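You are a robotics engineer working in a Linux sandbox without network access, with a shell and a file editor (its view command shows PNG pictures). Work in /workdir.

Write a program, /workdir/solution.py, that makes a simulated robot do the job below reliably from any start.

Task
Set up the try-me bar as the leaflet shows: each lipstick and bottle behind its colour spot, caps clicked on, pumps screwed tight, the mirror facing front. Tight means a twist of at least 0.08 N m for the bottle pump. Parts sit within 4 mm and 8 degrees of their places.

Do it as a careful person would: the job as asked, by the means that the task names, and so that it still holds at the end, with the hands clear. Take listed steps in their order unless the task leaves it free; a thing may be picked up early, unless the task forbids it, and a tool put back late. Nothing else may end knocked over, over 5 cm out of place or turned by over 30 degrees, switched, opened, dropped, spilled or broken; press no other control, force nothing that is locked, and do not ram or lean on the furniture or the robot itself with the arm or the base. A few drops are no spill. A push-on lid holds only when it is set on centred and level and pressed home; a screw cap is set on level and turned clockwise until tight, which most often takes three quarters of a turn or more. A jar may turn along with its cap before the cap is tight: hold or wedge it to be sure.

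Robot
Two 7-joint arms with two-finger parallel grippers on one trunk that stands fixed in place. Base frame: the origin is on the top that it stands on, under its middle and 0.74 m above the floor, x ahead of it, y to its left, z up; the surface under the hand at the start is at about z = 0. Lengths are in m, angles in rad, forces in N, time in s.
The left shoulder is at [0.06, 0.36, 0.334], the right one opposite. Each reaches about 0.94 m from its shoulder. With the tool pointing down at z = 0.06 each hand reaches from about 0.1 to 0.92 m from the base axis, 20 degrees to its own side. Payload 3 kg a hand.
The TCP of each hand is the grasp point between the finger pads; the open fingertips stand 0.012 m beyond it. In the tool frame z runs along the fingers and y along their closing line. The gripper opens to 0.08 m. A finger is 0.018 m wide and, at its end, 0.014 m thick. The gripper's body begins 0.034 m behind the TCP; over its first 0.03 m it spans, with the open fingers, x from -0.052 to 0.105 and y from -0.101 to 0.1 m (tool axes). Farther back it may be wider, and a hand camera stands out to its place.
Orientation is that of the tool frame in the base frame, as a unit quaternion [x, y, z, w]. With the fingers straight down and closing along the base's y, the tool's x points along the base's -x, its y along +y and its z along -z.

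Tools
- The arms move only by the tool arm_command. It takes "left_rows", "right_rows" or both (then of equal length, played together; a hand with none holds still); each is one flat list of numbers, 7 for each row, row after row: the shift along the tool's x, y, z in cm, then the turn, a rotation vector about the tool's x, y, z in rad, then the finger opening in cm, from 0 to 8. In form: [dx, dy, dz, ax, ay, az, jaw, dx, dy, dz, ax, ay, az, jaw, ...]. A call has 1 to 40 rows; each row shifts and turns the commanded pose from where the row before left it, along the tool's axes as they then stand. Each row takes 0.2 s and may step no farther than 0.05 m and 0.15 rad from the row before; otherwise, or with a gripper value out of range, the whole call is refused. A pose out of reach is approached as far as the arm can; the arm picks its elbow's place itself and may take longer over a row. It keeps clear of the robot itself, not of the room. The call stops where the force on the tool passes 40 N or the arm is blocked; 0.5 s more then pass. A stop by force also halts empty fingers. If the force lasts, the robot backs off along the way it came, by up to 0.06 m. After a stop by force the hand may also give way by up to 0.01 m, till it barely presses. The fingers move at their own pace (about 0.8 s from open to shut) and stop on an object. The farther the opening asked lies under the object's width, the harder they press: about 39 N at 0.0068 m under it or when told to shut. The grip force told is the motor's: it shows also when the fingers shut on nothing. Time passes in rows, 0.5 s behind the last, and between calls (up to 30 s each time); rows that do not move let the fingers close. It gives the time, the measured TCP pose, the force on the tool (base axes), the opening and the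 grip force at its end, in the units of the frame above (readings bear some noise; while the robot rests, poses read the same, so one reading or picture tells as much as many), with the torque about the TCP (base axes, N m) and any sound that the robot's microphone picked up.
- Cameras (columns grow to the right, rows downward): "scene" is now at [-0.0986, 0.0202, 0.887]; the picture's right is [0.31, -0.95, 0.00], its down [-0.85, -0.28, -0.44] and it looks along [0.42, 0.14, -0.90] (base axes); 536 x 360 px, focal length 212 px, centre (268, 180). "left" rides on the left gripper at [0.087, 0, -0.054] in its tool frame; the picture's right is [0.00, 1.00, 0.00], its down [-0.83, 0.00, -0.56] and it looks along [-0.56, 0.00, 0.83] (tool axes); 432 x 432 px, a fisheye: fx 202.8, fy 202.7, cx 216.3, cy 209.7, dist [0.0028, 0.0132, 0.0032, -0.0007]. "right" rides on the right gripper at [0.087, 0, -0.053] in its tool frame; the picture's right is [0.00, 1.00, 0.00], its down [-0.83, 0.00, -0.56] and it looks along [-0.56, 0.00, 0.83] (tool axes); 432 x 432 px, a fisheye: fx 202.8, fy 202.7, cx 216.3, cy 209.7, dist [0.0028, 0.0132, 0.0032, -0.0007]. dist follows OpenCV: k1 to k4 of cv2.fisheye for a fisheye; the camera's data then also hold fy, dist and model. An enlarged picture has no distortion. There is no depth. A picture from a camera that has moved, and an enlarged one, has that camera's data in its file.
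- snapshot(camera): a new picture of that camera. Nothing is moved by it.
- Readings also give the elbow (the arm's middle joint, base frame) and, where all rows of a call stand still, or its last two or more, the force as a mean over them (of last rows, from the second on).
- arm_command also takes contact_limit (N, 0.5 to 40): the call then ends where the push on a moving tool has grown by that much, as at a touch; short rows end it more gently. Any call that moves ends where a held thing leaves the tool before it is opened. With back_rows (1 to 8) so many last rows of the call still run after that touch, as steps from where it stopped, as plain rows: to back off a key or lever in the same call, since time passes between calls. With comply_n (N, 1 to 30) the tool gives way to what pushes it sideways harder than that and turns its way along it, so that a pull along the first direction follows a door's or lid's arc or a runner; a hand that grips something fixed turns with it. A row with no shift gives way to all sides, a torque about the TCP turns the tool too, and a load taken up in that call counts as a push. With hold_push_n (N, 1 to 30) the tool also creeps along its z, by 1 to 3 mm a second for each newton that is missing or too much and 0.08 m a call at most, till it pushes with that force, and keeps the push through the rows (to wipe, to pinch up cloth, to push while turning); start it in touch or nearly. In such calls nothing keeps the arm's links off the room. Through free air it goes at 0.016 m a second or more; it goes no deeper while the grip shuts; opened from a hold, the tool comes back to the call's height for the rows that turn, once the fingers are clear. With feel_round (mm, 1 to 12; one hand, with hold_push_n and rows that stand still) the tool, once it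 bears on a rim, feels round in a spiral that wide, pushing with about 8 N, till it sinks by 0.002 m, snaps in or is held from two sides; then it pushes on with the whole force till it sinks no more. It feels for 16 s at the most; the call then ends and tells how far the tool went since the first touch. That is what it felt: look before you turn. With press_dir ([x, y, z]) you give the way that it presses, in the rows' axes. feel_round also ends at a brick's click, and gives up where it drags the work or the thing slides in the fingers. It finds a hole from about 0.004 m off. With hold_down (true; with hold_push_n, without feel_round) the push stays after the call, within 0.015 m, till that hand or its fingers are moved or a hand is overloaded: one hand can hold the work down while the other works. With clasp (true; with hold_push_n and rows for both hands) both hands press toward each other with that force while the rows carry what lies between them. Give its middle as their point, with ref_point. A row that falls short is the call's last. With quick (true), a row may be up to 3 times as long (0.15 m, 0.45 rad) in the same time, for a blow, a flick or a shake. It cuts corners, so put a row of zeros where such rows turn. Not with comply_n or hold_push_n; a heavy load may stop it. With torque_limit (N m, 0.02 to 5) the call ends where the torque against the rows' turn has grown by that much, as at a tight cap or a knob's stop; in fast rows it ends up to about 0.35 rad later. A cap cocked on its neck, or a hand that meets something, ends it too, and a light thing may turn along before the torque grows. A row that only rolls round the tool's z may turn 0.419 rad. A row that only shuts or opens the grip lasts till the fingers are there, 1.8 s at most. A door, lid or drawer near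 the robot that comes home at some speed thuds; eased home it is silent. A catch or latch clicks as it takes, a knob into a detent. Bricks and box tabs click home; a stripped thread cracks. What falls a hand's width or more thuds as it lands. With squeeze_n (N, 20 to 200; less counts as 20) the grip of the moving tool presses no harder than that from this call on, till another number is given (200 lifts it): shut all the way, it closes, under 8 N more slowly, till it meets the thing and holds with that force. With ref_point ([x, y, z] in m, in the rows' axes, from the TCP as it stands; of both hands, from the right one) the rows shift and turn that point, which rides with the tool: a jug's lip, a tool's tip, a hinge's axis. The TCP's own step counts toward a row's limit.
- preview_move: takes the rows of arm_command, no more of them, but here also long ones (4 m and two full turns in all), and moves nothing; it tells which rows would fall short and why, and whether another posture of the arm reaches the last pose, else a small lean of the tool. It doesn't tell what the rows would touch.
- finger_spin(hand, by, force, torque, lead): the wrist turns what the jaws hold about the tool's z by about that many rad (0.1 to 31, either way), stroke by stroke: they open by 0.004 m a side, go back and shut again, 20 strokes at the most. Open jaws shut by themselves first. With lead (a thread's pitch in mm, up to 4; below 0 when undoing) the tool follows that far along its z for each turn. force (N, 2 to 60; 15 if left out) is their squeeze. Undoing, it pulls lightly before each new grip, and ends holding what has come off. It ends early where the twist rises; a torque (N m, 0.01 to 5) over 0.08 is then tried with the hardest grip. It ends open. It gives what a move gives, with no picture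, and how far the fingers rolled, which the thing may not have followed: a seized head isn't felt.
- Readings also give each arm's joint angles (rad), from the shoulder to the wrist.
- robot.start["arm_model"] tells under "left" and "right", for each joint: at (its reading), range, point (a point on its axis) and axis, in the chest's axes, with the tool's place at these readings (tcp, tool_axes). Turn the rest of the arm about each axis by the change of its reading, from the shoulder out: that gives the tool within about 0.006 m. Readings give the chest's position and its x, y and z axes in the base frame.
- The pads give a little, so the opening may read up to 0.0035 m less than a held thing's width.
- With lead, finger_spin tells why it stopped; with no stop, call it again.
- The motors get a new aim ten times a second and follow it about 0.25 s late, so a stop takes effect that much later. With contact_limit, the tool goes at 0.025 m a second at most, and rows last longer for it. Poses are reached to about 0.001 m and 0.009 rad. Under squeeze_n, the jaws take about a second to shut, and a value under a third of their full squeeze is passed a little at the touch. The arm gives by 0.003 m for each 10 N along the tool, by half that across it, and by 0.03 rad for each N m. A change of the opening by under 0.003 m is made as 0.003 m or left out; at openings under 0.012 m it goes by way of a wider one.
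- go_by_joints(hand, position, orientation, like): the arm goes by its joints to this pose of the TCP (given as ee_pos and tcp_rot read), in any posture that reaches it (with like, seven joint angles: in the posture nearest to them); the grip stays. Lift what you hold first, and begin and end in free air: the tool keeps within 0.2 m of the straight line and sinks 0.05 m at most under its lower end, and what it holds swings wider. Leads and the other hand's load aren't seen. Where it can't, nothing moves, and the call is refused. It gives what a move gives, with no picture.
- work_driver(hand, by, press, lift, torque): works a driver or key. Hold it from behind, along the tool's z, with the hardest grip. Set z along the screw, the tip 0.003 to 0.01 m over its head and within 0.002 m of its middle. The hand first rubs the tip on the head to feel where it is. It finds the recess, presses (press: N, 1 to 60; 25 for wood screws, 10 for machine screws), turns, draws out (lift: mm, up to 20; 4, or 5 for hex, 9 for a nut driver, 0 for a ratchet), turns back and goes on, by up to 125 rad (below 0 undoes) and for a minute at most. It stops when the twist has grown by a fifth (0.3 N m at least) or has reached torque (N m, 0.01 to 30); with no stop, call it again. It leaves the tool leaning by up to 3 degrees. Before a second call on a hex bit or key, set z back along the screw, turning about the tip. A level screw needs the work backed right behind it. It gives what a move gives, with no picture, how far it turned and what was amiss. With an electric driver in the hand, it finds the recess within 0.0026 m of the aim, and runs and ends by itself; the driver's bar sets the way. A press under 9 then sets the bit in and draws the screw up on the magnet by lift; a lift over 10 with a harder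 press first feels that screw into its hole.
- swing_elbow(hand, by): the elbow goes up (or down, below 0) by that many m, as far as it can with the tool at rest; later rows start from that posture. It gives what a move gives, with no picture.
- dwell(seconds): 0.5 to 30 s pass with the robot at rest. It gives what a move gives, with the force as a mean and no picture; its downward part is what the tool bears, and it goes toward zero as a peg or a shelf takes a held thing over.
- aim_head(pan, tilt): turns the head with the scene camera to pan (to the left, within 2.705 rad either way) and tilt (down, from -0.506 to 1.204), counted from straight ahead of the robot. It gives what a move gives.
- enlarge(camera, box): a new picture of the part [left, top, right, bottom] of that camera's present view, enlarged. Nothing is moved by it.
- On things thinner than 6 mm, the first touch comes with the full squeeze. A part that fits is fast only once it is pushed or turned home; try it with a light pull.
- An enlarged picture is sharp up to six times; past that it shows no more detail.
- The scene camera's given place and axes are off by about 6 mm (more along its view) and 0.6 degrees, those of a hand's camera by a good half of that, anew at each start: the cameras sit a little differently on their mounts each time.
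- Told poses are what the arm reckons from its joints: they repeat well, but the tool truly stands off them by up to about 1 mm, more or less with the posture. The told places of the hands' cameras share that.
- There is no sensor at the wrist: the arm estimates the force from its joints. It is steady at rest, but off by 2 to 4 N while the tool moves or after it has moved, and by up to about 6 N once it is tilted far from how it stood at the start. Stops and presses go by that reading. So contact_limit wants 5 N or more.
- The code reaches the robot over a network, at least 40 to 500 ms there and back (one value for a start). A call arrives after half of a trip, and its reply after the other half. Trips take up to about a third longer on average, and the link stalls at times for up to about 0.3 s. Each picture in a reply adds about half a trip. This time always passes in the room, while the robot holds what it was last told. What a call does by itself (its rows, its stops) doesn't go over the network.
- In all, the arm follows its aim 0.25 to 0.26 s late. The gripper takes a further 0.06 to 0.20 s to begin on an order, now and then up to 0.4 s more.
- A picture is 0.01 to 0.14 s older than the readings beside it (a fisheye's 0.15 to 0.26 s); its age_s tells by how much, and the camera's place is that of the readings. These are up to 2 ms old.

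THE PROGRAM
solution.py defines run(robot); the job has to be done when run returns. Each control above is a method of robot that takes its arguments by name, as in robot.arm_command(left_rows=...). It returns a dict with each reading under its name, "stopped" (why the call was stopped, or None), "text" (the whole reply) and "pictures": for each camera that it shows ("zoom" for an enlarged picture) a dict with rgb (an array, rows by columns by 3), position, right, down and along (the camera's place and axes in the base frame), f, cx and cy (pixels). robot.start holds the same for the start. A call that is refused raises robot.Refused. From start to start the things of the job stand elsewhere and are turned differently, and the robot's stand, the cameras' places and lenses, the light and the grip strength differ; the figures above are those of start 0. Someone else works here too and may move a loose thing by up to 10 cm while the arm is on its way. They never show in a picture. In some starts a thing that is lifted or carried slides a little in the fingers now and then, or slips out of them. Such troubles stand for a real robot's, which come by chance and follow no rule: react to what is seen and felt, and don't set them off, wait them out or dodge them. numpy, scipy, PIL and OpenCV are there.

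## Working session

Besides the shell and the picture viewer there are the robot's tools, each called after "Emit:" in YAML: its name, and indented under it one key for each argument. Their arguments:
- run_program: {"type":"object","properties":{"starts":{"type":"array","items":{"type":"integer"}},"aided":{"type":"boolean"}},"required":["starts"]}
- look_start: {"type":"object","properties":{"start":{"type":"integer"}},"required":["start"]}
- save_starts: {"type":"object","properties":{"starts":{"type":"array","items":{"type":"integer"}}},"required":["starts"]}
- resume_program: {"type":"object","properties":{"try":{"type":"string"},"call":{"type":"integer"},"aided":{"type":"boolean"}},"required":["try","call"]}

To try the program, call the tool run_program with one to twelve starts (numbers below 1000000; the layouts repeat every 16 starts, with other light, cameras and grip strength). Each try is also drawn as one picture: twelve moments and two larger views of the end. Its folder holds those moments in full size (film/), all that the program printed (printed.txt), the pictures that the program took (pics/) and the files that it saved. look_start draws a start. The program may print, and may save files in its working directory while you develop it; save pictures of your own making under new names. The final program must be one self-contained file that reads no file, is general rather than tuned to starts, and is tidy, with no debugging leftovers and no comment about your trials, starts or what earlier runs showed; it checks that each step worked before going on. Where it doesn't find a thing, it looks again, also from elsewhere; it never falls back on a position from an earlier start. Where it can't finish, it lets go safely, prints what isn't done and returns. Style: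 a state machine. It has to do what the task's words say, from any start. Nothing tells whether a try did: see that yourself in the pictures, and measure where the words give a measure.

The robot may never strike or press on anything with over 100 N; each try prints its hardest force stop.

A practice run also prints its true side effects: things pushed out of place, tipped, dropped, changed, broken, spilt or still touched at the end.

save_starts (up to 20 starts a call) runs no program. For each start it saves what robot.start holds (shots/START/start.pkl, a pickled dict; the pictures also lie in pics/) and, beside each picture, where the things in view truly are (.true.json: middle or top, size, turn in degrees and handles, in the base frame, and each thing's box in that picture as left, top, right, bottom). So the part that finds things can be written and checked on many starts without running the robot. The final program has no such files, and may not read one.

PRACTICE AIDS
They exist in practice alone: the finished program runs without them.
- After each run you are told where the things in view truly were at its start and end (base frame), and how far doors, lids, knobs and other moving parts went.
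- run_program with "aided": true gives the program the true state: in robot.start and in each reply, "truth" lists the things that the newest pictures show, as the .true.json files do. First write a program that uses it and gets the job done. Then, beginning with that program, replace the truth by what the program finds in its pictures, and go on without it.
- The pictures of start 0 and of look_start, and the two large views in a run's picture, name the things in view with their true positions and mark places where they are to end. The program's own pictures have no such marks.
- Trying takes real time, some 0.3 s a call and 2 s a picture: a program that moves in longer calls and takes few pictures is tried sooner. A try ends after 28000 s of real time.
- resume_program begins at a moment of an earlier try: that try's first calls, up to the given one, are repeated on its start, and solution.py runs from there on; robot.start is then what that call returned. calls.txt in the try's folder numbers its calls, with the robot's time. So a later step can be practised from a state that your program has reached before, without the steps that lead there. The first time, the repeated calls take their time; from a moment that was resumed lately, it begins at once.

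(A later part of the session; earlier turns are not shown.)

Emit:
run_program:
  starts: [48,49,51,53,55,56,57,59,61,63]
  aided: true

```text
start 48: the program ran to its end; ended at 1054 s after 454 calls; force stops 0; side effects: none; picture: runs/028_start48/film.png
truly, at the start (base frame, m): try-me bar middle [0.369, 0.036, 0.016], turned -95.0 degrees; ruby tester lipstick middle [0.454, 0.269, 0.035], turned -114.0 degrees; coral tester lipstick middle [0.334, 0.216, 0.035], turned -17.0 degrees; petal tester lipstick middle [0.386, 0.258, 0.035], turned -124.0 degrees; plum tester lipstick middle [0.253, 0.235, 0.035], turned -99.0 degrees; buff tester bottle middle [0.543, -0.147, 0.037], turned -104.0 degrees; pecan tester bottle middle [0.318, -0.178, 0.037], turned 139.0 degrees; tester mirror middle [0.416, 0.469, 0.067], turned -95.0 degrees; swab pot middle [0.607, -0.157, 0.039], turned 51.0 degrees; lipstick cap middle [0.248, 0.11, 0.021], turned 140.0 degrees; lipstick cap middle [0.215, 0.054, 0.021], turned 85.0 degrees; lipstick cap middle [0.25, -0.031, 0.021], turned 82.0 degrees; lipstick cap middle [0.186, -0.031, 0.021], turned 84.0 degrees; bottle pump middle [0.185, -0.155, 0.052], turned -52.0 degrees; bottle pump middle [0.224, -0.206, 0.052], turned -52.0 degrees; try-me bar leaflet middle [0.589, 0.127, 0.133], turned -90.0 degrees
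truly, at the end (base frame, m): try-me bar middle [0.369, 0.036, 0.016], turned -95.0 degrees; ruby tester lipstick middle [0.454, 0.269, 0.035], turned -114.0 degrees; coral tester lipstick middle [0.334, 0.216, 0.035], turned -17.0 degrees; petal tester lipstick middle [0.386, 0.258, 0.035], turned -124.0 degrees; plum tester lipstick middle [0.253, 0.235, 0.035], turned -99.0 degrees; buff tester bottle middle [0.543, -0.147, 0.037], turned -104.0 degrees; pecan tester bottle middle [0.318, -0.178, 0.037], turned 139.0 degrees; tester mirror middle [0.415, -0.003, 0.073], turned -95.0 degrees; swab pot middle [0.607, -0.157, 0.039], turned 51.0 degrees; lipstick cap middle [0.248, 0.11, 0.021], turned 140.0 degrees; lipstick cap middle [0.215, 0.054, 0.021], turned 85.0 degrees; lipstick cap middle [0.25, -0.031, 0.021], turned 82.0 degrees; lipstick cap middle [0.186, -0.031, 0.021], turned 84.0 degrees; bottle pump middle [0.185, -0.155, 0.052], turned -52.0 degrees; bottle pump middle [0.224, -0.206, 0.052], turned -52.0 degrees
DROP mirror row 3 
carry: lost
DROP mirror row 3 tes.mir[500. 425.  14.]/94
carry: lost
DROP mirror row 2 
carry: lost
DROP mirror row 2 
carry: lost
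Not done: buf, pec, pum, pum, swa, rub, cor, pet, plu, cap, cap, cap, cap

start 49: the program ran to its end; ended at 1227 s after 517 calls; force stops 0; side effects: none; picture: runs/028_start49/film.png
truly, at the start (base frame, m): try-me bar middle [0.366, 0.098, 0.016], turned -84.0 degrees; ruby tester lipstick middle [0.382, 0.364, 0.035], turned -84.0 degrees; coral tester lipstick middle [0.287, 0.307, 0.035], turned -119.0 degrees; petal tester lipstick middle [0.391, 0.298, 0.035], turned -73.0 degrees; plum tester lipstick middle [0.259, 0.361, 0.035], turned -73.0 degrees; buff tester bottle middle [0.354, -0.248, 0.037], turned -114.0 degrees; pecan tester bottle middle [0.389, -0.18, 0.037], turned -83.0 degrees; tester mirror middle [0.315, 0.497, 0.067], turned -121.0 degrees; swab pot middle [0.514, -0.15, 0.039], turned 26.0 degrees; lipstick cap middle [0.182, 0.128, 0.021], turned 80.0 degrees; lipstick cap middle [0.204, 0.047, 0.021], turned 81.0 degrees; lipstick cap middle [0.245, 0.03, 0.021], turned 93.0 degrees; lipstick cap middle [0.185, -0.014, 0.021], turned 86.0 degrees; bottle pump middle [0.203, -0.122, 0.052], turned -71.0 degrees; bottle pump middle [0.224, -0.182, 0.052], turned -71.0 degrees; mirror rest middle [0.312, 0.498, 0.011], turned -121.0 degrees
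truly, at the end (base frame, m): try-me bar middle [0.366, 0.098, 0.016], turned -84.0 degrees; ruby tester lipstick middle [0.55, 0.528, 0.035], turned -174.0 degrees; coral tester lipstick middle [0.419, 0.529, 0.035], turned 6.0 degrees; petal tester lipstick middle [0.436, 0.464, 0.035], turned -84.0 degrees; plum tester lipstick middle [0.239, 0.1, 0.035], turned -84.0 degrees; buff tester bottle middle [0.354, -0.248, 0.037], turned -114.0 degrees; pecan tester bottle middle [0.389, -0.18, 0.037], turned -83.0 degrees; tester mirror middle [0.399, 0.348, 0.003], turned -101.0 degrees; swab pot middle [0.514, -0.15, 0.039], turned 26.0 degrees; lipstick cap middle [0.182, 0.128, 0.021], turned 80.0 degrees; lipstick cap middle [0.204, 0.047, 0.021], turned 81.0 degrees; lipstick cap middle [0.245, 0.03, 0.021], turned 93.0 degrees; lipstick cap middle [0.185, -0.014, 0.021], turned 86.0 degrees; bottle pump middle [0.203, -0.122, 0.052], turned -71.0 degrees; bottle pump middle [0.224, -0.182, 0.052], turned -71.0 degrees; shipping label middle [0.22, 0.74, 0.075], turned -90.0 degrees
DROP mirror row 2 
carry: lost
DROP mirror row 7 rub.lip[433. 278.  10.]/90 tes.mir[395. 343.  14.]/90
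carry: lost
choose: the mirror is not in sight, or not in reach
choose: the mirror is not in sight, or not in reach
choose: the mirror is not in sight, or not in reach
Not done: buf, pec, pum, pum, swa, mir, rub, cor, pet, plu, cap, cap, cap, cap

start 51: the program did not end by itself; ended at 456 s after 221 calls; force stops 0; side effects: none; picture: runs/028_start51/film.png
truly, at the start (base frame, m): try-me bar middle [0.35, 0.051, 0.016], turned -87.0 degrees; ruby tester lipstick middle [0.242, 0.251, 0.035], turned -95.0 degrees; coral tester lipstick middle [0.2, 0.199, 0.035], turned -167.0 degrees; petal tester lipstick middle [0.291, 0.259, 0.035], turned 40.0 degrees; plum tester lipstick middle [0.274, 0.346, 0.035], turned -51.0 degrees; buff tester bottle middle [0.35, -0.312, 0.037], turned -110.0 degrees; pecan tester bottle middle [0.359, -0.146, 0.037], turned -80.0 degrees; tester mirror middle [0.392, 0.463, 0.067], turned -94.0 degrees; swab pot middle [0.544, -0.166, 0.039], turned 125.0 degrees; lipstick cap middle [0.216, 0.109, 0.021], turned 92.0 degrees; lipstick cap middle [0.203, -0.005, 0.021], turned 87.0 degrees; bottle pump middle [0.274, -0.15, 0.052], turned -87.0 degrees; bottle pump middle [0.278, -0.214, 0.052], turned -87.0 degrees; try-me bar leaflet middle [0.566, 0.129, 0.133], turned -88.0 degrees; pump holder middle [0.276, -0.182, 0.028], turned -87.0 degrees; mirror rest middle [0.389, 0.463, 0.011], turned -94.0 degrees
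truly, at the end (base frame, m): try-me bar middle [0.35, 0.051, 0.016], turned -87.0 degrees; ruby tester lipstick middle [0.242, 0.251, 0.035], turned -95.0 degrees; coral tester lipstick middle [0.2, 0.199, 0.035], turned -167.0 degrees; petal tester lipstick middle [0.291, 0.259, 0.035], turned 40.0 degrees; plum tester lipstick middle [0.274, 0.346, 0.035], turned -51.0 degrees; buff tester bottle middle [0.35, -0.312, 0.037], turned -110.0 degrees; pecan tester bottle middle [0.359, -0.146, 0.037], turned -80.0 degrees; tester mirror middle [0.373, 0.296, 0.003], turned -3.0 degrees; swab pot middle [0.544, -0.166, 0.039], turned 125.0 degrees; lipstick cap middle [0.143, 0.128, 0.021], turned 42.0 degrees; lipstick cap middle [0.216, 0.109, 0.021], turned 92.0 degrees; lipstick cap middle [0.183, 0.039, 0.021], turned 67.0 degrees; lipstick cap middle [0.203, -0.005, 0.021], turned 87.0 degrees; bottle pump middle [0.274, -0.15, 0.052], turned -87.0 degrees; bottle pump middle [0.278, -0.214, 0.052], turned -87.0 degrees; mirror rest middle [0.388, 0.462, 0.011], turned -94.0 degrees
DROP mirror row 2 
carry: lost
DROP mirror row 5 tes.mir[373. 296.   3.]/90
carry: lost

start 53: the program ran to its end; ended at 2074 s after 905 calls; force stops 0; side effects: none; picture: runs/028_start53/film.png
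truly, at the start (base frame, m): try-me bar middle [0.325, 0.063, 0.016], turned -95.0 degrees; ruby tester lipstick middle [0.363, 0.247, 0.035], turned -75.0 degrees; coral tester lipstick middle [0.217, 0.28, 0.035], turned -103.0 degrees; petal tester lipstick middle [0.443, 0.16, 0.035], turned -85.0 degrees; plum tester lipstick middle [0.292, 0.387, 0.035], turned -81.0 degrees; buff tester bottle middle [0.327, -0.249, 0.037], turned -112.0 degrees; pecan tester bottle middle [0.292, -0.184, 0.037], turned -54.0 degrees; tester mirror middle [0.467, 0.358, 0.067], turned -76.0 degrees; swab pot middle [0.404, -0.149, 0.039], turned 164.0 degrees; lipstick cap middle [0.17, 0.221, 0.021], turned 7.0 degrees; lipstick cap middle [0.196, 0.171, 0.021], turned 125.0 degrees; lipstick cap middle [0.158, 0.082, 0.021], turned 72.0 degrees; lipstick cap middle [0.114, 0.09, 0.021], turned 53.0 degrees; bottle pump middle [0.171, -0.152, 0.052], turned -53.0 degrees; bottle pump middle [0.209, -0.203, 0.052], turned -53.0 degrees; mirror rest middle [0.464, 0.357, 0.011], turned -76.0 degrees
truly, at the end (base frame, m): try-me bar middle [0.325, 0.063, 0.016], turned -95.0 degrees; ruby tester lipstick middle [0.551, 0.401, 0.035], turned -140.0 degrees; coral tester lipstick middle [0.217, 0.28, 0.035], turned -103.0 degrees; petal tester lipstick middle [0.511, 0.53, 0.035], turned 174.0 degrees; plum tester lipstick middle [0.443, 0.056, 0.035], turned 85.0 degrees; buff tester bottle middle [0.327, -0.249, 0.037], turned -112.0 degrees; pecan tester bottle middle [0.292, -0.184, 0.037], turned -54.0 degrees; tester mirror middle [0.36, 0.532, 0.003], turned 0.0 degrees; swab pot middle [0.404, -0.149, 0.039], turned 164.0 degrees; lipstick cap middle [0.17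, 0.221, 0.021], turned 7.0 degrees; lipstick cap middle [0.196, 0.171, 0.021], turned 125.0 degrees; lipstick cap middle [0.158, 0.082, 0.021], turned 72.0 degrees; lipstick cap middle [0.114, 0.09, 0.021], turned 53.0 degrees; bottle pump middle [0.171, -0.152, 0.052], turned -53.0 degrees; bottle pump middle [0.209, -0.203, 0.052], turned -53.0 degrees; shipping label middle [0.17, 0.74, 0.075], turned -90.0 degrees
DROP mirror row 2 
carry: lost
DROP mirror row 2 
carry: lost
DROP mirror row 3 tes.mir[417. 278.  16.]/102
carry: lost
DROP mirror row 1 tes.mir[443. 357.  25.]/90
carry: lost
choose: the mirror is not in sight, or not in reach
choose: the mirror is not in sight, or not in reach
choose: the mirror is not in sight, or not in reach
Not done: buf, pec, pum, pum, swa, mir, rub, cor, pet, plu, cap, cap, cap, cap

start 55: the program ran to its end; ended at 1203 s after 517 calls; force stops 0; side effects: none; picture: runs/028_start55/film.png
truly, at the start (base frame, m): try-me bar middle [0.36, -0.032, 0.016], turned -93.0 degrees; ruby tester lipstick middle [0.444, 0.254, 0.035], turned -82.0 degrees; coral tester lipstick middle [0.197, 0.046, 0.035], turned -88.0 degrees; petal tester lipstick middle [0.323, 0.151, 0.035], turned -119.0 degrees; plum tester lipstick middle [0.233, 0.241, 0.035], turned -39.0 degrees; buff tester bottle middle [0.41, -0.38, 0.037], turned -107.0 degrees; pecan tester bottle middle [0.415, -0.242, 0.037], turned -67.0 degrees; tester mirror middle [0.36, 0.324, 0.067], turned -113.0 degrees; swab pot middle [0.536, -0.282, 0.039], turned 107.0 degrees; lipstick cap middle [0.247, 0.054, 0.021], turned -89.0 degrees; lipstick cap middle [0.316, -0.223, 0.021], turned 68.0 degrees; bottle pump middle [0.332,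 -0.325, 0.052], turned -112.0 degrees; bottle pump middle [0.308, -0.384, 0.052], turned -112.0 degrees; broad security case middle [0.445, -0.49, 0.038], turned -86.0 degrees; try-me bar leaflet middle [0.582, -0.016, 0.133], turned -90.0 degrees; slim security case middle [0.445, -0.595, 0.046], turned -98.0 degrees
truly, at the end (base frame, m): try-me bar middle [0.36, -0.032, 0.016], turned -93.0 degrees; ruby tester lipstick middle [0.444, 0.254, 0.035], turned -82.0 degrees; coral tester lipstick middle [0.197, 0.046, 0.035], turned -88.0 degrees; petal tester lipstick middle [0.323, 0.151, 0.035], turned -119.0 degrees; plum tester lipstick middle [0.233, 0.241, 0.035], turned -39.0 degrees; buff tester bottle middle [0.41, -0.38, 0.037], turned -107.0 degrees; pecan tester bottle middle [0.415, -0.242, 0.037], turned -67.0 degrees; tester mirror middle [0.41, -0.072, 0.073], turned 87.0 degrees; swab pot middle [0.536, -0.282, 0.039], turned 107.0 degrees; lipstick cap middle [0.247, 0.054, 0.021], turned -89.0 degrees; lipstick cap middle [0.229, -0.031, 0.021], turned 72.0 degrees; lipstick cap middle [0.316, -0.223, 0.021], turned 68.0 degrees; bottle pump middle [0.332, -0.325, 0.052], turned -112.0 degrees; bottle pump middle [0.308, -0.384, 0.052], turned -112.0 degrees
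DROP mirror row 5 tes.mir[393. 227.  35.]/90
carry: lost
seat: the mirror rest is not where it was
seat: the mirror rest is not where it was
DROP mirror row 3 tes.mir[405. 379.  20.]/103
carry: lost
DROP mirror row 1 tes.mir[354. 326.  67.]/180
carry: lost
DROP mirror row 1 tes.mir[354. 326.  67.]/180
carry: lost
Not done: buf, pec, pum, pum, swa, rub, cor, pet, plu, cap, cap, cap, cap

start 56: the program ran to its end; ended at 778 s after 386 calls; force stops 0; side effects: none; picture: runs/028_start56/film.png
truly, at the start (base frame, m): try-me bar middle [0.391, 0.019, 0.016], turned -87.0 degrees; ruby tester lipstick middle [0.435, 0.333, 0.035], turned -43.0 degrees; coral tester lipstick middle [0.339, 0.219, 0.035], turned -108.0 degrees; petal tester lipstick middle [0.446, 0.216, 0.035], turned -60.0 degrees; plum tester lipstick middle [0.247, 0.215, 0.035], turned -66.0 degrees; buff tester bottle middle [0.407, -0.254, 0.037], turned -88.0 degrees; pecan tester bottle middle [0.41, -0.195, 0.037], turned -61.0 degrees; tester mirror middle [0.307, 0.444, 0.067], turned -68.0 degrees; swab pot middle [0.506, -0.217, 0.039], turned 93.0 degrees; lipstick cap middle [0.198, 0.107, 0.021], turned 113.0 degrees; lipstick cap middle [0.2, -0.005, 0.021], turned 118.0 degrees; lipstick cap middle [0.246, 0.064, 0.021], turned -1.0 degrees; lipstick cap middle [0.243, -0.132, 0.021], turned 121.0 degrees; bottle pump middle [0.283, -0.199, 0.052], turned -64.0 degrees; bottle pump middle [0.311, -0.257, 0.052], turned -64.0 degrees; broad security case middle [0.445, -0.39, 0.038], turned -86.0 degrees
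truly, at the end (base frame, m): try-me bar middle [0.391, 0.019, 0.016], turned -87.0 degrees; ruby tester lipstick middle [0.435, 0.333, 0.035], turned -43.0 degrees; coral tester lipstick middle [0.339, 0.219, 0.035], turned -108.0 degrees; petal tester lipstick middle [0.446, 0.216, 0.035], turned -60.0 degrees; plum tester lipstick middle [0.247, 0.215, 0.035], turned -66.0 degrees; buff tester bottle middle [0.407, -0.254, 0.037], turned -88.0 degrees; pecan tester bottle middle [0.41, -0.195, 0.037], turned -61.0 degrees; tester mirror middle [0.447, -0.014, 0.073], turned -86.0 degrees; swab pot middle [0.506, -0.217, 0.039], turned 93.0 degrees; lipstick cap middle [0.198, 0.107, 0.021], turned 113.0 degrees; lipstick cap middle [0.2, -0.005, 0.021], turned 118.0 degrees; lipstick cap middle [0.246, 0.064, 0.021], turned -1.0 degrees; lipstick cap middle [0.243, -0.132, 0.021], turned 121.0 degrees; bottle pump middle [0.283, -0.199, 0.052], turned -64.0 degrees; bottle pump middle [0.311, -0.257, 0.052], turned -64.0 degrees
DROP mirror row 1 
carry: lost
DROP mirror row 2 
carry: lost
DROP mirror row 1 
carry: lost
DROP mirror row 1 
carry: lost
Not done: buf, pec, pum, pum, swa, rub, cor, pet, plu, cap, cap, cap, cap

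start 57: the program ran to its end; ended at 836 s after 386 calls; force stops 0; side effects: none; picture: runs/028_start57/film.png
truly, at the start (base frame, m): try-me bar middle [0.348, -0.021, 0.016], turned -112.0 degrees; ruby tester lipstick middle [0.463, 0.182, 0.035], turned -105.0 degrees; coral tester lipstick middle [0.188, 0.167, 0.035], turned -126.0 degrees; petal tester lipstick middle [0.301, 0.236, 0.035], turned 13.0 degrees; plum tester lipstick middle [0.364, 0.215, 0.035], turned -58.0 degrees; buff tester bottle middle [0.442, -0.337, 0.037], turned -131.0 degrees; pecan tester bottle middle [0.356, -0.251, 0.037], turned -74.0 degrees; tester mirror middle [0.375, 0.389, 0.067], turned -82.0 degrees; swab pot middle [0.45, -0.241, 0.039], turned 87.0 degrees; lipstick cap middle [0.108, -0.036, 0.021], turned 66.0 degrees; lipstick cap middle [0.172, -0.093, 0.021], turned 99.0 degrees; lipstick cap middle [0.194, 0.033, 0.021], turned 169.0 degrees; lipstick cap middle [0.167, -0.015, 0.021], turned 136.0 degrees; bottle pump middle [0.283, -0.265, 0.052], turned -93.0 degrees; bottle pump middle [0.28, -0.329, 0.052], turned -93.0 degrees; try-me bar leaflet middle [0.592, -0.046, 0.133], turned -90.0 degrees
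truly, at the end (base frame, m): try-me bar middle [0.348, -0.021, 0.016], turned -112.0 degrees; ruby tester lipstick middle [0.463, 0.182, 0.035], turned -105.0 degrees; coral tester lipstick middle [0.188, 0.167, 0.035], turned -126.0 degrees; petal tester lipstick middle [0.301, 0.236, 0.035], turned 13.0 degrees; plum tester lipstick middle [0.364, 0.215, 0.035], turned -58.0 degrees; buff tester bottle middle [0.442, -0.337, 0.037], turned -131.0 degrees; pecan tester bottle middle [0.356, -0.251, 0.037], turned -74.0 degrees; tester mirror middle [0.384, -0.074, 0.073], turned -111.0 degrees; swab pot middle [0.45, -0.241, 0.039], turned 87.0 degrees; lipstick cap middle [0.108, -0.036, 0.021], turned 66.0 degrees; lipstick cap middle [0.172, -0.093, 0.021], turned 99.0 degrees; lipstick cap middle [0.194, 0.033, 0.021], turned 169.0 degrees; lipstick cap middle [0.167, -0.015, 0.021], turned 136.0 degrees; bottle pump middle [0.283, -0.265, 0.052], turned -93.0 degrees; bottle pump middle [0.28, -0.329, 0.052], turned -93.0 degrees
DROP mirror row 3 
carry: lost
DROP mirror row 1 
carry: lost
DROP mirror row 1 
carry: lost
DROP mirror row 3 
carry: lost
Not done: buf, pec, pum, pum, swa, rub, cor, pet, plu, cap, cap, cap, cap

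start 59: the program ran to its end; ended at 1497 s after 632 calls; force stops 0; side effects: none; picture: runs/028_start59/film.png
truly, at the start (base frame, m): try-me bar middle [0.333, 0.006, 0.016], turned -94.0 degrees; ruby tester lipstick middle [0.419, 0.192, 0.035], turned -64.0 degrees; coral tester lipstick middle [0.253, 0.242, 0.035], turned -66.0 degrees; petal tester lipstick middle [0.351, 0.23, 0.035], turned -114.0 degrees; plum tester lipstick middle [0.183, 0.127, 0.035], turned -172.0 degrees; buff tester bottle middle [0.279, -0.22, 0.037], turned 85.0 degrees; pecan tester bottle middle [0.41, -0.184, 0.037], turned -107.0 degrees; tester mirror middle [0.285, 0.406, 0.067], turned -76.0 degrees; swab pot middle [0.455, -0.246, 0.039], turned -117.0 degrees; lipstick cap middle [0.221, 0.046, 0.021], turned 90.0 degrees; lipstick cap middle [0.118, -0.076, 0.021], turned 104.0 degrees; bottle pump middle [0.192, -0.18, 0.052], turned -108.0 degrees; bottle pump middle [0.172, -0.241, 0.052], turned -108.0 degrees; try-me bar leaflet middle [0.579, 0.051, 0.133], turned -90.0 degrees; broad security case middle [0.395, -0.44, 0.038], turned -86.0 degrees
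truly, at the end (base frame, m): try-me bar middle [0.333, 0.006, 0.016], turned -94.0 degrees; ruby tester lipstick middle [0.419, 0.192, 0.035], turned -64.0 degrees; coral tester lipstick middle [0.253, 0.242, 0.035], turned -66.0 degrees; petal tester lipstick middle [0.351, 0.23, 0.035], turned -114.0 degrees; plum tester lipstick middle [0.183, 0.127, 0.035], turned -172.0 degrees; buff tester bottle middle [0.279, -0.22, 0.037], turned 85.0 degrees; pecan tester bottle middle [0.41, -0.184, 0.037], turned -107.0 degrees; tester mirror middle [0.226, 0.399, 0.019], turned -98.0 degrees; swab pot middle [0.455, -0.246, 0.039], turned -117.0 degrees; lipstick cap middle [0.163, 0.024, 0.021], turned 119.0 degrees; lipstick cap middle [0.221, 0.046, 0.021], turned 90.0 degrees; lipstick cap middle [0.162, -0.054, 0.021], turned 107.0 degrees; lipstick cap middle [0.118, -0.076, 0.021], turned 104.0 degrees; bottle pump middle [0.192, -0.18, 0.052], turned -108.0 degrees; bottle pump middle [0.172, -0.241, 0.052], turned -108.0 degrees; shipping label middle [0.17, 0.64, 0.075], turned -90.0 degrees
DROP mirror row 3 
carry: lost
DROP mirror row 3 
carry: lost
DROP mirror row 2 
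carry: lost
DROP mirror row 2 tes.mir[226. 399.  19.]/102
carry: lost
examine: the mirror is not in sight
examine: the mirror is not in sight
choose: the mirror is not in sight, or not in reach
choose: the mirror is not in sight, or not in reach
choose: the mirror is not in sight, or not in reach
Not done: buf, pec, pum, pum, swa, mir, rub, cor, pet, plu, cap, cap, cap, cap

start 61: the program ran to its end; ended at 1507 s after 611 calls; force stops 0; side effects: none; picture: runs/028_start61/film.png
truly, at the start (base frame, m): try-me bar middle [0.305, 0.061, 0.016], turned -90.0 degrees; ruby tester lipstick middle [0.345, 0.367, 0.035], turned -94.0 degrees; coral tester lipstick middle [0.302, 0.312, 0.035], turned -129.0 degrees; petal tester lipstick middle [0.423, 0.26, 0.035], turned -86.0 degrees; plum tester lipstick middle [0.229, 0.271, 0.035], turned 61.0 degrees; buff tester bottle middle [0.36, -0.22, 0.037], turned -87.0 degrees; pecan tester bottle middle [0.427, -0.043, 0.037], turned -59.0 degrees; tester mirror middle [0.285, 0.478, 0.067], turned -80.0 degrees; swab pot middle [0.431, -0.157, 0.039], turned 110.0 degrees; bottle pump middle [0.259, -0.134, 0.052], turned -73.0 degrees; bottle pump middle [0.278, -0.196, 0.052], turned -73.0 degrees; try-me bar leaflet middle [0.588, 0.108, 0.133], turned -92.0 degrees; mirror rest middle [0.282, 0.477, 0.011], turned -80.0 degrees
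truly, at the end (base frame, m): try-me bar middle [0.305, 0.061, 0.016], turned -90.0 degrees; ruby tester lipstick middle [0.345, 0.367, 0.035], turned -94.0 degrees; coral tester lipstick middle [0.302, 0.312, 0.035], turned -129.0 degrees; petal tester lipstick middle [0.423, 0.26, 0.035], turned -86.0 degrees; plum tester lipstick middle [0.229, 0.271, 0.035], turned 61.0 degrees; buff tester bottle middle [0.36, -0.22, 0.037], turned -87.0 degrees; pecan tester bottle middle [0.427, -0.043, 0.037], turned -59.0 degrees; tester mirror middle [0.232, 0.48, 0.02], turned -101.0 degrees; swab pot middle [0.431, -0.157, 0.039], turned 110.0 degrees; lipstick cap middle [0.137, 0.096, 0.021], turned 89.0 degrees; lipstick cap middle [0.195, 0.194, 0.021], turned 75.0 degrees; lipstick cap middle [0.181, 0.085, 0.021], turned 75.0 degrees; lipstick cap middle [0.159, -0.009, 0.021], turned 70.0 degrees; bottle pump middle [0.259, -0.134, 0.052], turned -73.0 degrees; bottle pump middle [0.278, -0.196, 0.052], turned -73.0 degrees; shipping label middle [0.17, 0.74, 0.075], turned -90.0 degrees
DROP mirror row 1 
carry: lost
DROP mirror row 1 
carry: lost
DROP mirror row 3 tes.mir[232. 480.  20.]/103
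carry: lost
examine: the mirror is not in sight
examine: the mirror is not in sight
choose: the mirror is not in sight, or not in reach
choose: the mirror is not in sight, or not in reach
choose: the mirror is not in sight, or not in reach
Not done: buf, pec, pum, pum, swa, mir, rub, cor, pet, plu, cap, cap, cap, cap

start 63: the program ran to its end; ended at 1175 s after 477 calls; force stops 0; side effects: none; picture: runs/028_start63/film.png
truly, at the start (base frame, m): try-me bar middle [0.327, 0.017, 0.016], turned -92.0 degrees; ruby tester lipstick middle [0.358, 0.317, 0.035], turned -74.0 degrees; coral tester lipstick middle [0.201, 0.173, 0.035], turned -133.0 degrees; petal tester lipstick middle [0.325, 0.192, 0.035], turned -91.0 degrees; plum tester lipstick middle [0.222, 0.234, 0.035], turned -78.0 degrees; buff tester bottle middle [0.512, -0.255, 0.037], turned 33.0 degrees; pecan tester bottle middle [0.37, -0.201, 0.037], turned -50.0 degrees; tester mirror middle [0.281, 0.355, 0.067], turned -97.0 degrees; swab pot middle [0.41, -0.27, 0.039], turned 108.0 degrees; lipstick cap middle [0.11, -0.034, 0.021], turned -122.0 degrees; bottle pump middle [0.294, -0.194, 0.052], turned -95.0 degrees; bottle pump middle [0.289, -0.258, 0.052], turned -95.0 degrees; try-me bar leaflet middle [0.525, 0.07, 0.133], turned -87.0 degrees; pump holder middle [0.292, -0.226, 0.028], turned -95.0 degrees; broad security case middle [0.395, -0.44, 0.038], turned -86.0 degrees; tall security case middle [0.285, -0.46, 0.054], turned -84.0 degrees
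truly, at the end (base frame, m): try-me bar middle [0.327, 0.017, 0.016], turned -92.0 degrees; ruby tester lipstick middle [0.42, 0.411, 0.035], turned 178.0 degrees; coral tester lipstick middle [0.201, 0.173, 0.035], turned -133.0 degrees; petal tester lipstick middle [0.531, 0.4, 0.035], turned -47.0 degrees; plum tester lipstick middle [0.55, -0.365, 0.035], turned -92.0 degrees; buff tester bottle middle [0.512, -0.255, 0.037], turned 33.0 degrees; pecan tester bottle middle [0.37, -0.201, 0.037], turned -50.0 degrees; tester mirror middle [0.36, 0.298, 0.003], turned -119.0 degrees; swab pot middle [0.41, -0.27, 0.039], turned 108.0 degrees; lipstick cap middle [0.173, 0.065, 0.021], turned 69.0 degrees; lipstick cap middle [0.176, 0.021, 0.021], turned -35.0 degrees; lipstick cap middle [0.11, -0.034, 0.021], turned -122.0 degrees; bottle pump middle [0.294, -0.194, 0.052], turned -95.0 degrees; bottle pump middle [0.289, -0.258, 0.052], turned -95.0 degrees; shipping label middle [0.17, 0.64, 0.075], turned -90.0 degrees
DROP mirror row 5 rub.lip[440. 342.  10.]/90 tes.mir[360. 298.   3.]/90
carry: lost
reach: the hand met something beside the mirror
choose: the mirror is not in sight, or not in reach
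choose: the mirror is not in sight, or not in reach
choose: the mirror is not in sight, or not in reach
Not done: buf, pec, pum, pum, swa, mir, rub, cor, pet, plu, cap, cap, cap, cap
```

```bash
cd /workdir; for s in 48 49 53 55 59 61 63; do echo "--- $s"; grep "^==\|PRINT\|round#\|TRUE" runs/028_start$s/detail.txt | grep -v "carry: lost" | cut -c1-175 | uniq | head -34; done; ls runs/028_start51; tail -5 runs/028_start51/printed.txt; tail -4 runs/028_start51/calls.txt
```

```text
--- 48
== t=161.7 mirror->mir left cost 2.8 h110 tilt-0 w6 at [413. 470.] cpu 2.5
PRINT DROP mirror row 3 
== t=304.7 mirror->mir left cost 3.5 h110 tilt-0 w6 at [409. 469.] cpu 1.9
PRINT DROP mirror row 3 tes.mir[500. 425.  14.]/94
  round#57+4 mirror lead [450 445  16] like 0.68 at [499.2 424.8  14.1] lean 94 axis [ 0.85 -0.53 -0.06] cpu 17
  TRUE tes.mir[500. 425.  14.]/94
== t=485.5 mirror->bed left cost 62.4 h66 tilt-74 w70 at [447. 458.] cpu 11.5 FALLEN 94 lean 17/16 to [412. 531.  25.]
  round#64+4 mirror lead [412 468  24] like 0.71 at [413.7 466.9  24.5] lean 90 axis [-0.01 -1.   -0.  ] cpu 5
  TRUE tes.mir[414. 467.  25.]/90
== t=577.8 mirror->rest left cost 31.8 h98 tilt50 w70 at [414. 529.] cpu 0.6 FALLEN 90 lean 40/50 to [412. 469.   4.]
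== t=644.0 mirror->mir left cost 3.4 h110 tilt-0 w6 at [407. 469.] cpu 2.2
PRINT DROP mirror row 2 
== t=778.8 mirror->mir left cost 3.2 h110 tilt-0 w6 at [410. 471.] cpu 2.1
PRINT DROP mirror row 2 
== t=941.9 mirror->mir left cost 3.7 h110 tilt-0 w6 at [408. 470.] cpu 2.1
PRINT Not done: buf, pec, pum, pum, swa, rub, cor, pet, plu, cap, cap, cap, cap
--- 49
== t=153.9 mirror->mir left cost 5.8 h110 tilt-12 w6 at [311. 499.] cpu 1.4
PRINT DROP mirror row 2 
== t=281.4 mirror->mir left cost 6.1 h110 tilt-12 w6 at [312. 497.] cpu 1.2
PRINT DROP mirror row 7 rub.lip[433. 278.  10.]/90 tes.mir[395. 343.  14.]/90
  round#57+4 ruby lipstick lead [425 285  22] like 0.50 at [433.3 277.9   9.8] lean 91 axis [ 0.69 -0.72 -0.01] cpu 6
  round#61+3 mirror lead [350 380   4] like 0.72 at [395.2 342.5  12.9] lean 91 axis [ 0.95 -0.3  -0.02] cpu 21
  TRUE rub.lip[433. 278.  10.]/90 tes.mir[395. 343.  14.]/90
== t=461.1 petal lipstick->aside left cost 57.2 h41 tilt-0 w20 at [387. 292.] cpu 10.8
  TRUE rub.lip[433. 278.  10.]/90 tes.mir[395. 344.  14.]/90
== t=533.4 coral lipstick->aside left cost 90.2 h41 tilt24 w20 at [287. 306.] cpu 7.6
  TRUE rub.lip[433. 278.  10.]/90 tes.mir[395. 344.  14.]/90
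== t=592.4 ruby lipstick->push left cost 84.7 h-13 tilt30 w20 at [409. 304.] cpu 4.0 FALLEN 91 lean 0/0 to [447. 292.  10.]
  round#74+4 ruby lipstick lead [471 266   9] like 0.69 at [467.7 265.1  10.4] lean 89 axis [ 0.68 -0.73  0.01] cpu 4
  TRUE rub.lip[467. 266.  10.]/90 tes.mir[399. 348.   3.]/90
== t=661.3 ruby lipstick->bed left cost 83.5 h14 tilt-74 w20 at [443. 291.] cpu 8.3 FALLEN 89 lean 17/16 to [568. 561.  10.]
  round#81+4 ruby lipstick lead [550 530   9] like 0.67 at [547.9 527.   10.3] lean 89 axis [-0.49 -0.87  0.02] cpu 6
  TRUE rub.lip[548. 528.  10.]/90 tes.mir[399. 348.   3.]/90
== t=747.4 ruby lipstick->aside left cost 52.5 h31 tilt58 w20 at [565. 558.] cpu 2.2 FALLEN 89 lean 31/58 to [550. 530.   0.]
  TRUE tes.mir[399. 348.   3.]/90
== t=813.0 plum lipstick->aside right cost 76.5 h41 tilt-0 w20 at [259. 360.] cpu 7.7
  TRUE tes.mir[399. 348.   3.]/90
== t=839.4 plum lipstick->aside left cost 79.8 h41 tilt36 w20 at [259. 360.] cpu 7.6
  TRUE tes.mir[399. 348.   3.]/90
PRINT choose: the mirror is not in sight, or not in reach
  TRUE tes.mir[399. 348.   3.]/90
PRINT choose: the mirror is not in sight, or not in reach
  TRUE tes.mir[399. 348.   3.]/90
PRINT choose: the mirror is not in sight, or not in reach
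  TRUE tes.mir[399. 348.   3.]/90
PRINT Not done: buf, pec, pum, pum, swa, mir, rub, cor, pet, plu, cap, cap, cap, cap
--- 53
== t=157.7 ruby lipstick->aside left cost 2.3 h41 tilt-0 w20 at [364. 246.] cpu 1.1
== t=220.5 petal lipstick->aside left cost 7.5 h41 tilt-0 w20 at [444. 160.] cpu 0.5
== t=262.6 mirror->mir left cost 2.7 h110 tilt-0 w6 at [465. 357.] cpu 1.3
PRINT DROP mirror row 2 
== t=364.9 mirror->mir left cost 2.6 h110 tilt-0 w6 at [456. 354.] cpu 1.0
PRINT DROP mirror row 2 
== t=480.0 mirror->mir left cost 2.9 h110 tilt-0 w6 at [461. 354.] cpu 1.2
PRINT DROP mirror row 3 tes.mir[417. 278.  16.]/102
  round#82+4 mirror lead [455 315  28] like 0.70 at [418.4 277.8  16.3] lean 102 axis [-0.92 -0.32 -0.21] cpu 12
  TRUE tes.mir[417. 278.  16.]/102
== t=665.9 mirror->bed left cost 96.0 h34 tilt-74 w70 at [476. 297.] cpu 8.2 FALLEN 102 lean 4/16 to [519. 388.  25.]
  round#89+4 mirror lead [464 356  24] like 0.61 at [465.1 355.   24.1] lean 90 axis [0.87 0.5  0.  ] cpu 14
  TRUE tes.mir[464. 355.  25.]/90
== t=779.1 mirror->bed left cost 92.4 h98 tilt74 w70 at [411. 324.] cpu 6.1 FALLEN 90 lean 16/16 to [519. 388.  25.]
  round#96+4 mirror lead [464 356  24] like 0.65 at [464.2 352.4  24.1] lean 90 axis [-0.85 -0.53 -0.  ] cpu 16
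  TRUE tes.mir[463. 353.  25.]/90
== t=877.0 mirror->rest right cost 59.5 h98 tilt50 w70 at [517. 386.] cpu 0.6 FALLEN 90 lean 40/50 to [465. 357.   4.]
  TRUE tes.mir[463. 353.  25.]/90
== t=917.4 mirror->rest right cost 60.5 h98 tilt-50 w70 at [517. 386.] cpu 0.5 FALLEN 90 lean 40/50 to [465. 357.   4.]
== t=974.5 mirror->mir left cost 3.4 h110 tilt-0 w6 at [465. 356.] cpu 1.0
PRINT DROP mirror row 1 tes.mir[443. 357.  25.]/90
  round#122+4 mirror lead [400 350  22] like 0.65 at [444.3 356.9  24.3] lean 90 axis [0.99 0.1  0.  ] cpu 7
  TRUE tes.mir[443. 357.  25.]/90
== t=1158.9 mirror->bed left cost 62.8 h34 tilt74 w70 at [383. 351.] cpu 5.9 FALLEN 90 lean 16/16 to [360. 468.   3.]
  round#129+4 mirror lead [360 530   3] like 0.57 at [360.5 532.5   7.3] lean 90 axis [-0.01  1.   -0.01] cpu 5
  TRUE tes.mir[360. 532.   3.]/90
== t=1243.4 plum lipstick->aside left cost 84.9 h41 tilt24 w20 at [293. 386.] cpu 12.5
  TRUE tes.mir[360. 532.   3.]/90
== t=1307.6 plum lipstick->aside left cost 6.8 h41 tilt-0 w20 at [444.  53.] cpu 12.4
  TRUE tes.mir[360. 532.   3.]/90
== t=1362.0 plum lipstick->aside left cost 6.8 h41 tilt-0 w20 at [445.  55.] cpu 12.9
  TRUE tes.mir[360. 532.   3.]/90
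== t=1413.8 plum lipstick->aside left cost 6.8 h41 tilt-0 w20 at [445.  55.] cpu 12.2
  TRUE tes.mir[360. 532.   3.]/90
--- 55
== t=162.5 mirror->mir left cost 3.9 h110 tilt-0 w6 at [356. 326.] cpu 2.9
PRINT DROP mirror row 5 tes.mir[393. 227.  35.]/90
  round#41+4 mirror lead [375 190  52] like 0.68 at [391.9 228.   35. ] lean 90 axis [ 0.4   0.91 -0.  ] cpu 6
  TRUE tes.mir[393. 227.  35.]/90
== t=338.0 mirror->rest left cost 34.3 h34 tilt58 w6 at [367. 171.] cpu 2.7 FALLEN 90 lean 32/58 to [356. 326.   4.]
PRINT seat: the mirror rest is not where it was
  round#52+4 mirror lead [391 227  35] like 0.62 at [391.9 228.   35.1] lean 90 axis [ 0.4   0.92 -0.  ] cpu 7
  TRUE tes.mir[393. 227.  35.]/90
== t=426.5 mirror->rest left cost 43.4 h66 tilt58 w6 at [367. 171.] cpu 0.7 FALLEN 90 lean 32/58 to [356. 326.   4.]
== t=490.1 mirror->mir left cost 3.9 h110 tilt-0 w6 at [354. 325.] cpu 3.4
PRINT DROP mirror row 3 tes.mir[405. 379.  20.]/103
  round#78+4 mirror lead [410 335   4] like 0.70 at [403.4 378.6  19.8] lean 77 axis [-0.01 -0.97  0.22] cpu 8
  TRUE tes.mir[405. 379.  20.]/103
== t=695.1 mirror->rest left cost 32.0 h98 tilt50 w70 at [404. 439.] cpu 0.6 FALLEN 77 lean 27/50 to [356. 326.   4.]
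== t=774.4 mirror->mir right cost 5.2 h110 tilt-0 w6 at [360. 333.] cpu 3.3
PRINT DROP mirror row 1 tes.mir[354. 326.  67.]/180
== t=931.1 mirror->mir right cost 4.5 h110 tilt-0 w6 at [353. 327.] cpu 3.3
PRINT DROP mirror row 1 tes.mir[354. 326.  67.]/180
== t=1095.7 mirror->mir right cost 4.5 h110 tilt-0 w6 at [352. 327.] cpu 3.0
PRINT Not done: buf, pec, pum, pum, swa, rub, cor, pet, plu, cap, cap, cap, cap
--- 59
== t=153.0 mirror->mir left cost 12.3 h110 tilt24 w70 at [281. 405.] cpu 1.5
PRINT DROP mirror row 3 
== t=275.6 mirror->mir left cost 14.2 h110 tilt36 w70 at [274. 402.] cpu 1.2
PRINT DROP mirror row 3 
== t=401.2 mirror->mir left cost 12.1 h110 tilt24 w70 at [279. 405.] cpu 1.3
PRINT DROP mirror row 2 
== t=522.1 mirror->mir left cost 14.4 h110 tilt36 w70 at [279. 403.] cpu 10.3
PRINT DROP mirror row 2 tes.mir[226. 399.  19.]/102
PRINT examine: the mirror is not in sight
  round#103+4 mirror lead [410 185  76] like 0.03 at [339.8 326.7  89.9] lean 73 axis [ 0.13 -0.95  0.3 ] cpu 6
PRINT examine: the mirror is not in sight
  round#120+4 mirror lead [275  -9  34] like 0.05 at [363.5  90.6  66.9] lean 28 axis [-0.38 -0.27  0.88] cpu 5
  round#124+4 mirror lead [290 105  46] like 0.09 at [296.4 255.3  92.3] lean 133 axis [ 0.18  0.7  -0.69] cpu 5
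PRINT choose: the mirror is not in sight, or not in reach
  round#153+4 mirror lead [410 195  76] like 0.04 at [326.6 331.5  76.3] lean 59 axis [ 0.76 -0.4   0.51] cpu 5
  round#157+4 mirror lead [295 100  34] like 0.07 at [255.8 227.5 102.5] lean 58 axis [ 0.23 -0.82  0.52] cpu 4
PRINT choose: the mirror is not in sight, or not in reach
  round#174+4 mirror lead [295 105  28] like 0.08 at [311.7 252.5  95.2] lean 120 axis [ 0.45  0.73 -0.51] cpu 4
  round#178+4 mirror lead [390  95  22] like 0.06 at [374.1  28.9  57.8] lean 30 axis [-0.5  -0.06  0.86] cpu 5
PRINT Not done: buf, pec, pum, pum, swa, mir, rub, cor, pet, plu, cap, cap, cap, cap
--- 61
== t=153.8 mirror->mir left cost 11.0 h110 tilt12 w70 at [281. 476.] cpu 2.8
PRINT DROP mirror row 1 
== t=284.2 mirror->mir left cost 10.6 h110 tilt12 w70 at [281. 477.] cpu 2.8
PRINT DROP mirror row 1 
== t=406.8 mirror->mir left cost 12.1 h110 tilt24 w70 at [280. 476.] cpu 3.1
PRINT DROP mirror row 3 tes.mir[232. 480.  20.]/103
  round#74+4 mirror lead [250  40  34] like 0.03 at [246.2 198.3  42.2] lean 90 axis [ 0.02 -1.    0.  ] cpu 4
  round#78+4 mirror lead [ 520 -514   64] like 0.08 at [ 535.3 -590.3   77.1] lean 77 axis [0.11 0.97 0.22] cpu 6
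PRINT examine: the mirror is not in sight
  round#95+4 mirror lead [255 170  28] like 0.04 at [261.3 -22.8  63.5] lean 72 axis [ 0.19 -0.93  0.31] cpu 3
  round#99+5 mirror lead [ 530 -504   70] like 0.07 at [ 531.9 -600.6   77.4] lean 119 axis [-0.23  0.84 -0.49] cpu 6
PRINT examine: the mirror is not in sight
  round#117+4 mirror lead [ 540 -504   64] like 0.08 at [ 533.7 -687.9   85.4] lean 77 axis [ 0.04 -0.98  0.22] cpu 5
  round#121+4 mirror lead [260  35  28] like 0.05 at [254.9  95.9  42.7] lean 91 axis [-0.01 -1.   -0.02] cpu 4
PRINT choose: the mirror is not in sight, or not in reach
  round#138+4 mirror lead [ 540 -504   64] like 0.08 at [ 537.7 -688.9   78.7] lean 90 axis [-0.04 -1.   -0.01] cpu 6
  round#142+4 mirror lead [245  40  34] like 0.03 at [242.2 101.2  33.9] lean 91 axis [-0.02 -1.   -0.02] cpu 4
PRINT choose: the mirror is not in sight, or not in reach
  round#159+4 mirror lead [265 165  40] like 0.03 at [254.   94.9  52.1] lean 106 axis [-0.13  0.95 -0.28] cpu 4
PRINT choose: the mirror is not in sight, or not in reach
  round#175+4 mirror lead [265 155  34] like 0.05 at [244.7 -19.7  52.5] lean 70 axis [ 0.14 -0.93  0.34] cpu 4
  round#179+4 mirror lead [250  40  34] like 0.05 at [246.3  91.2  34.8] lean 90 axis [ 0.  1. -0.] cpu 5
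PRINT Not done: buf, pec, pum, pum, swa, mir, rub, cor, pet, plu, cap, cap, cap, cap
--- 63
== t=160.1 mirror->mir right cost 5.6 h110 tilt-0 w6 at [277. 355.] cpu 2.4
== t=192.4 mirror->mir right cost 12.1 h110 tilt-0 w70 at [277. 355.] cpu 1.9
== t=192.4 mirror->mir left cost 12.5 h110 tilt24 w70 at [277. 355.] cpu 1.8
PRINT DROP mirror row 5 rub.lip[440. 342.  10.]/90 tes.mir[360. 298.   3.]/90
  round#41+4 ruby lipstick lead [425 325  16] like 0.62 at [439.6 342.2   9.7] lean 90 axis [ 0.67  0.74 -0.  ] cpu 6
  round#45+3 mirror lead [305 305   4] like 0.70 at [359.4 297.3   4.7] lean 91 axis [ 0.87 -0.49 -0.02] cpu 7
  TRUE rub.lip[440. 342.  10.]/90 tes.mir[360. 298.   3.]/90
== t=378.9 mirror->bed right cost 74.4 h34 tilt90 w70 at [305. 328.] cpu 10.9 FALLEN 91 lean 1/0 to [224. 324.  25.]
PRINT reach: the hand met something beside the mirror
  round#64+2 mirror lead [325 340   4] like 0.72 at [359.7 297.5   1.6] lean 91 axis [ 0.87 -0.49 -0.01] cpu 5
  TRUE rub.lip[440. 342.  10.]/90 tes.mir[360. 298.   3.]/90
== t=567.2 ruby lipstick->push left cost 36.4 h18 tilt27 w20 at [416. 316.] cpu 10.9 FALLEN 90 lean 26/26 to [374. 354.  10.]
  round#68+4 ruby lipstick lead [398 379   9] like 0.66 at [408.4 376.4  10.2] lean 90 axis [0.9  0.43 0.01] cpu 6
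  TRUE rub.lip[408. 376.  10.]/90 tes.mir[360. 298.   3.]/90
== t=662.9 ruby lipstick->aside left cost 53.5 h31 tilt58 w20 at [376. 361.] cpu 2.1 FALLEN 90 lean 32/58 to [420. 410.   0.]
  TRUE tes.mir[360. 298.   3.]/90
== t=743.5 plum lipstick->aside right cost 91.5 h41 tilt-0 w20 at [222. 234.] cpu 1.5
  TRUE tes.mir[360. 298.   3.]/90
== t=799.7 petal lipstick->aside left cost 94.0 h41 tilt-0 w20 at [325. 191.] cpu 1.0
  TRUE tes.mir[360. 298.   3.]/90
PRINT choose: the mirror is not in sight, or not in reach
  TRUE tes.mir[360. 298.   3.]/90
PRINT choose: the mirror is not in sight, or not in reach
  TRUE tes.mir[360. 298.   3.]/90
PRINT choose: the mirror is not in sight, or not in reach
  TRUE tes.mir[360. 298.   3.]/90
PRINT Not done: buf, pec, pum, pum, swa, mir, rub, cor, pet, plu, cap, cap, cap, cap
calls.txt
film
film.png
pics
printed.txt
solution.py
DROP mirror row 2 
carry: lost
DROP mirror row 5 tes.mir[373. 296.   3.]/90
carry: lost
218 453.3 s arm_command
219 453.4 s enlarge
220 456.1 s arm_command
221 456.2 s enlarge
```

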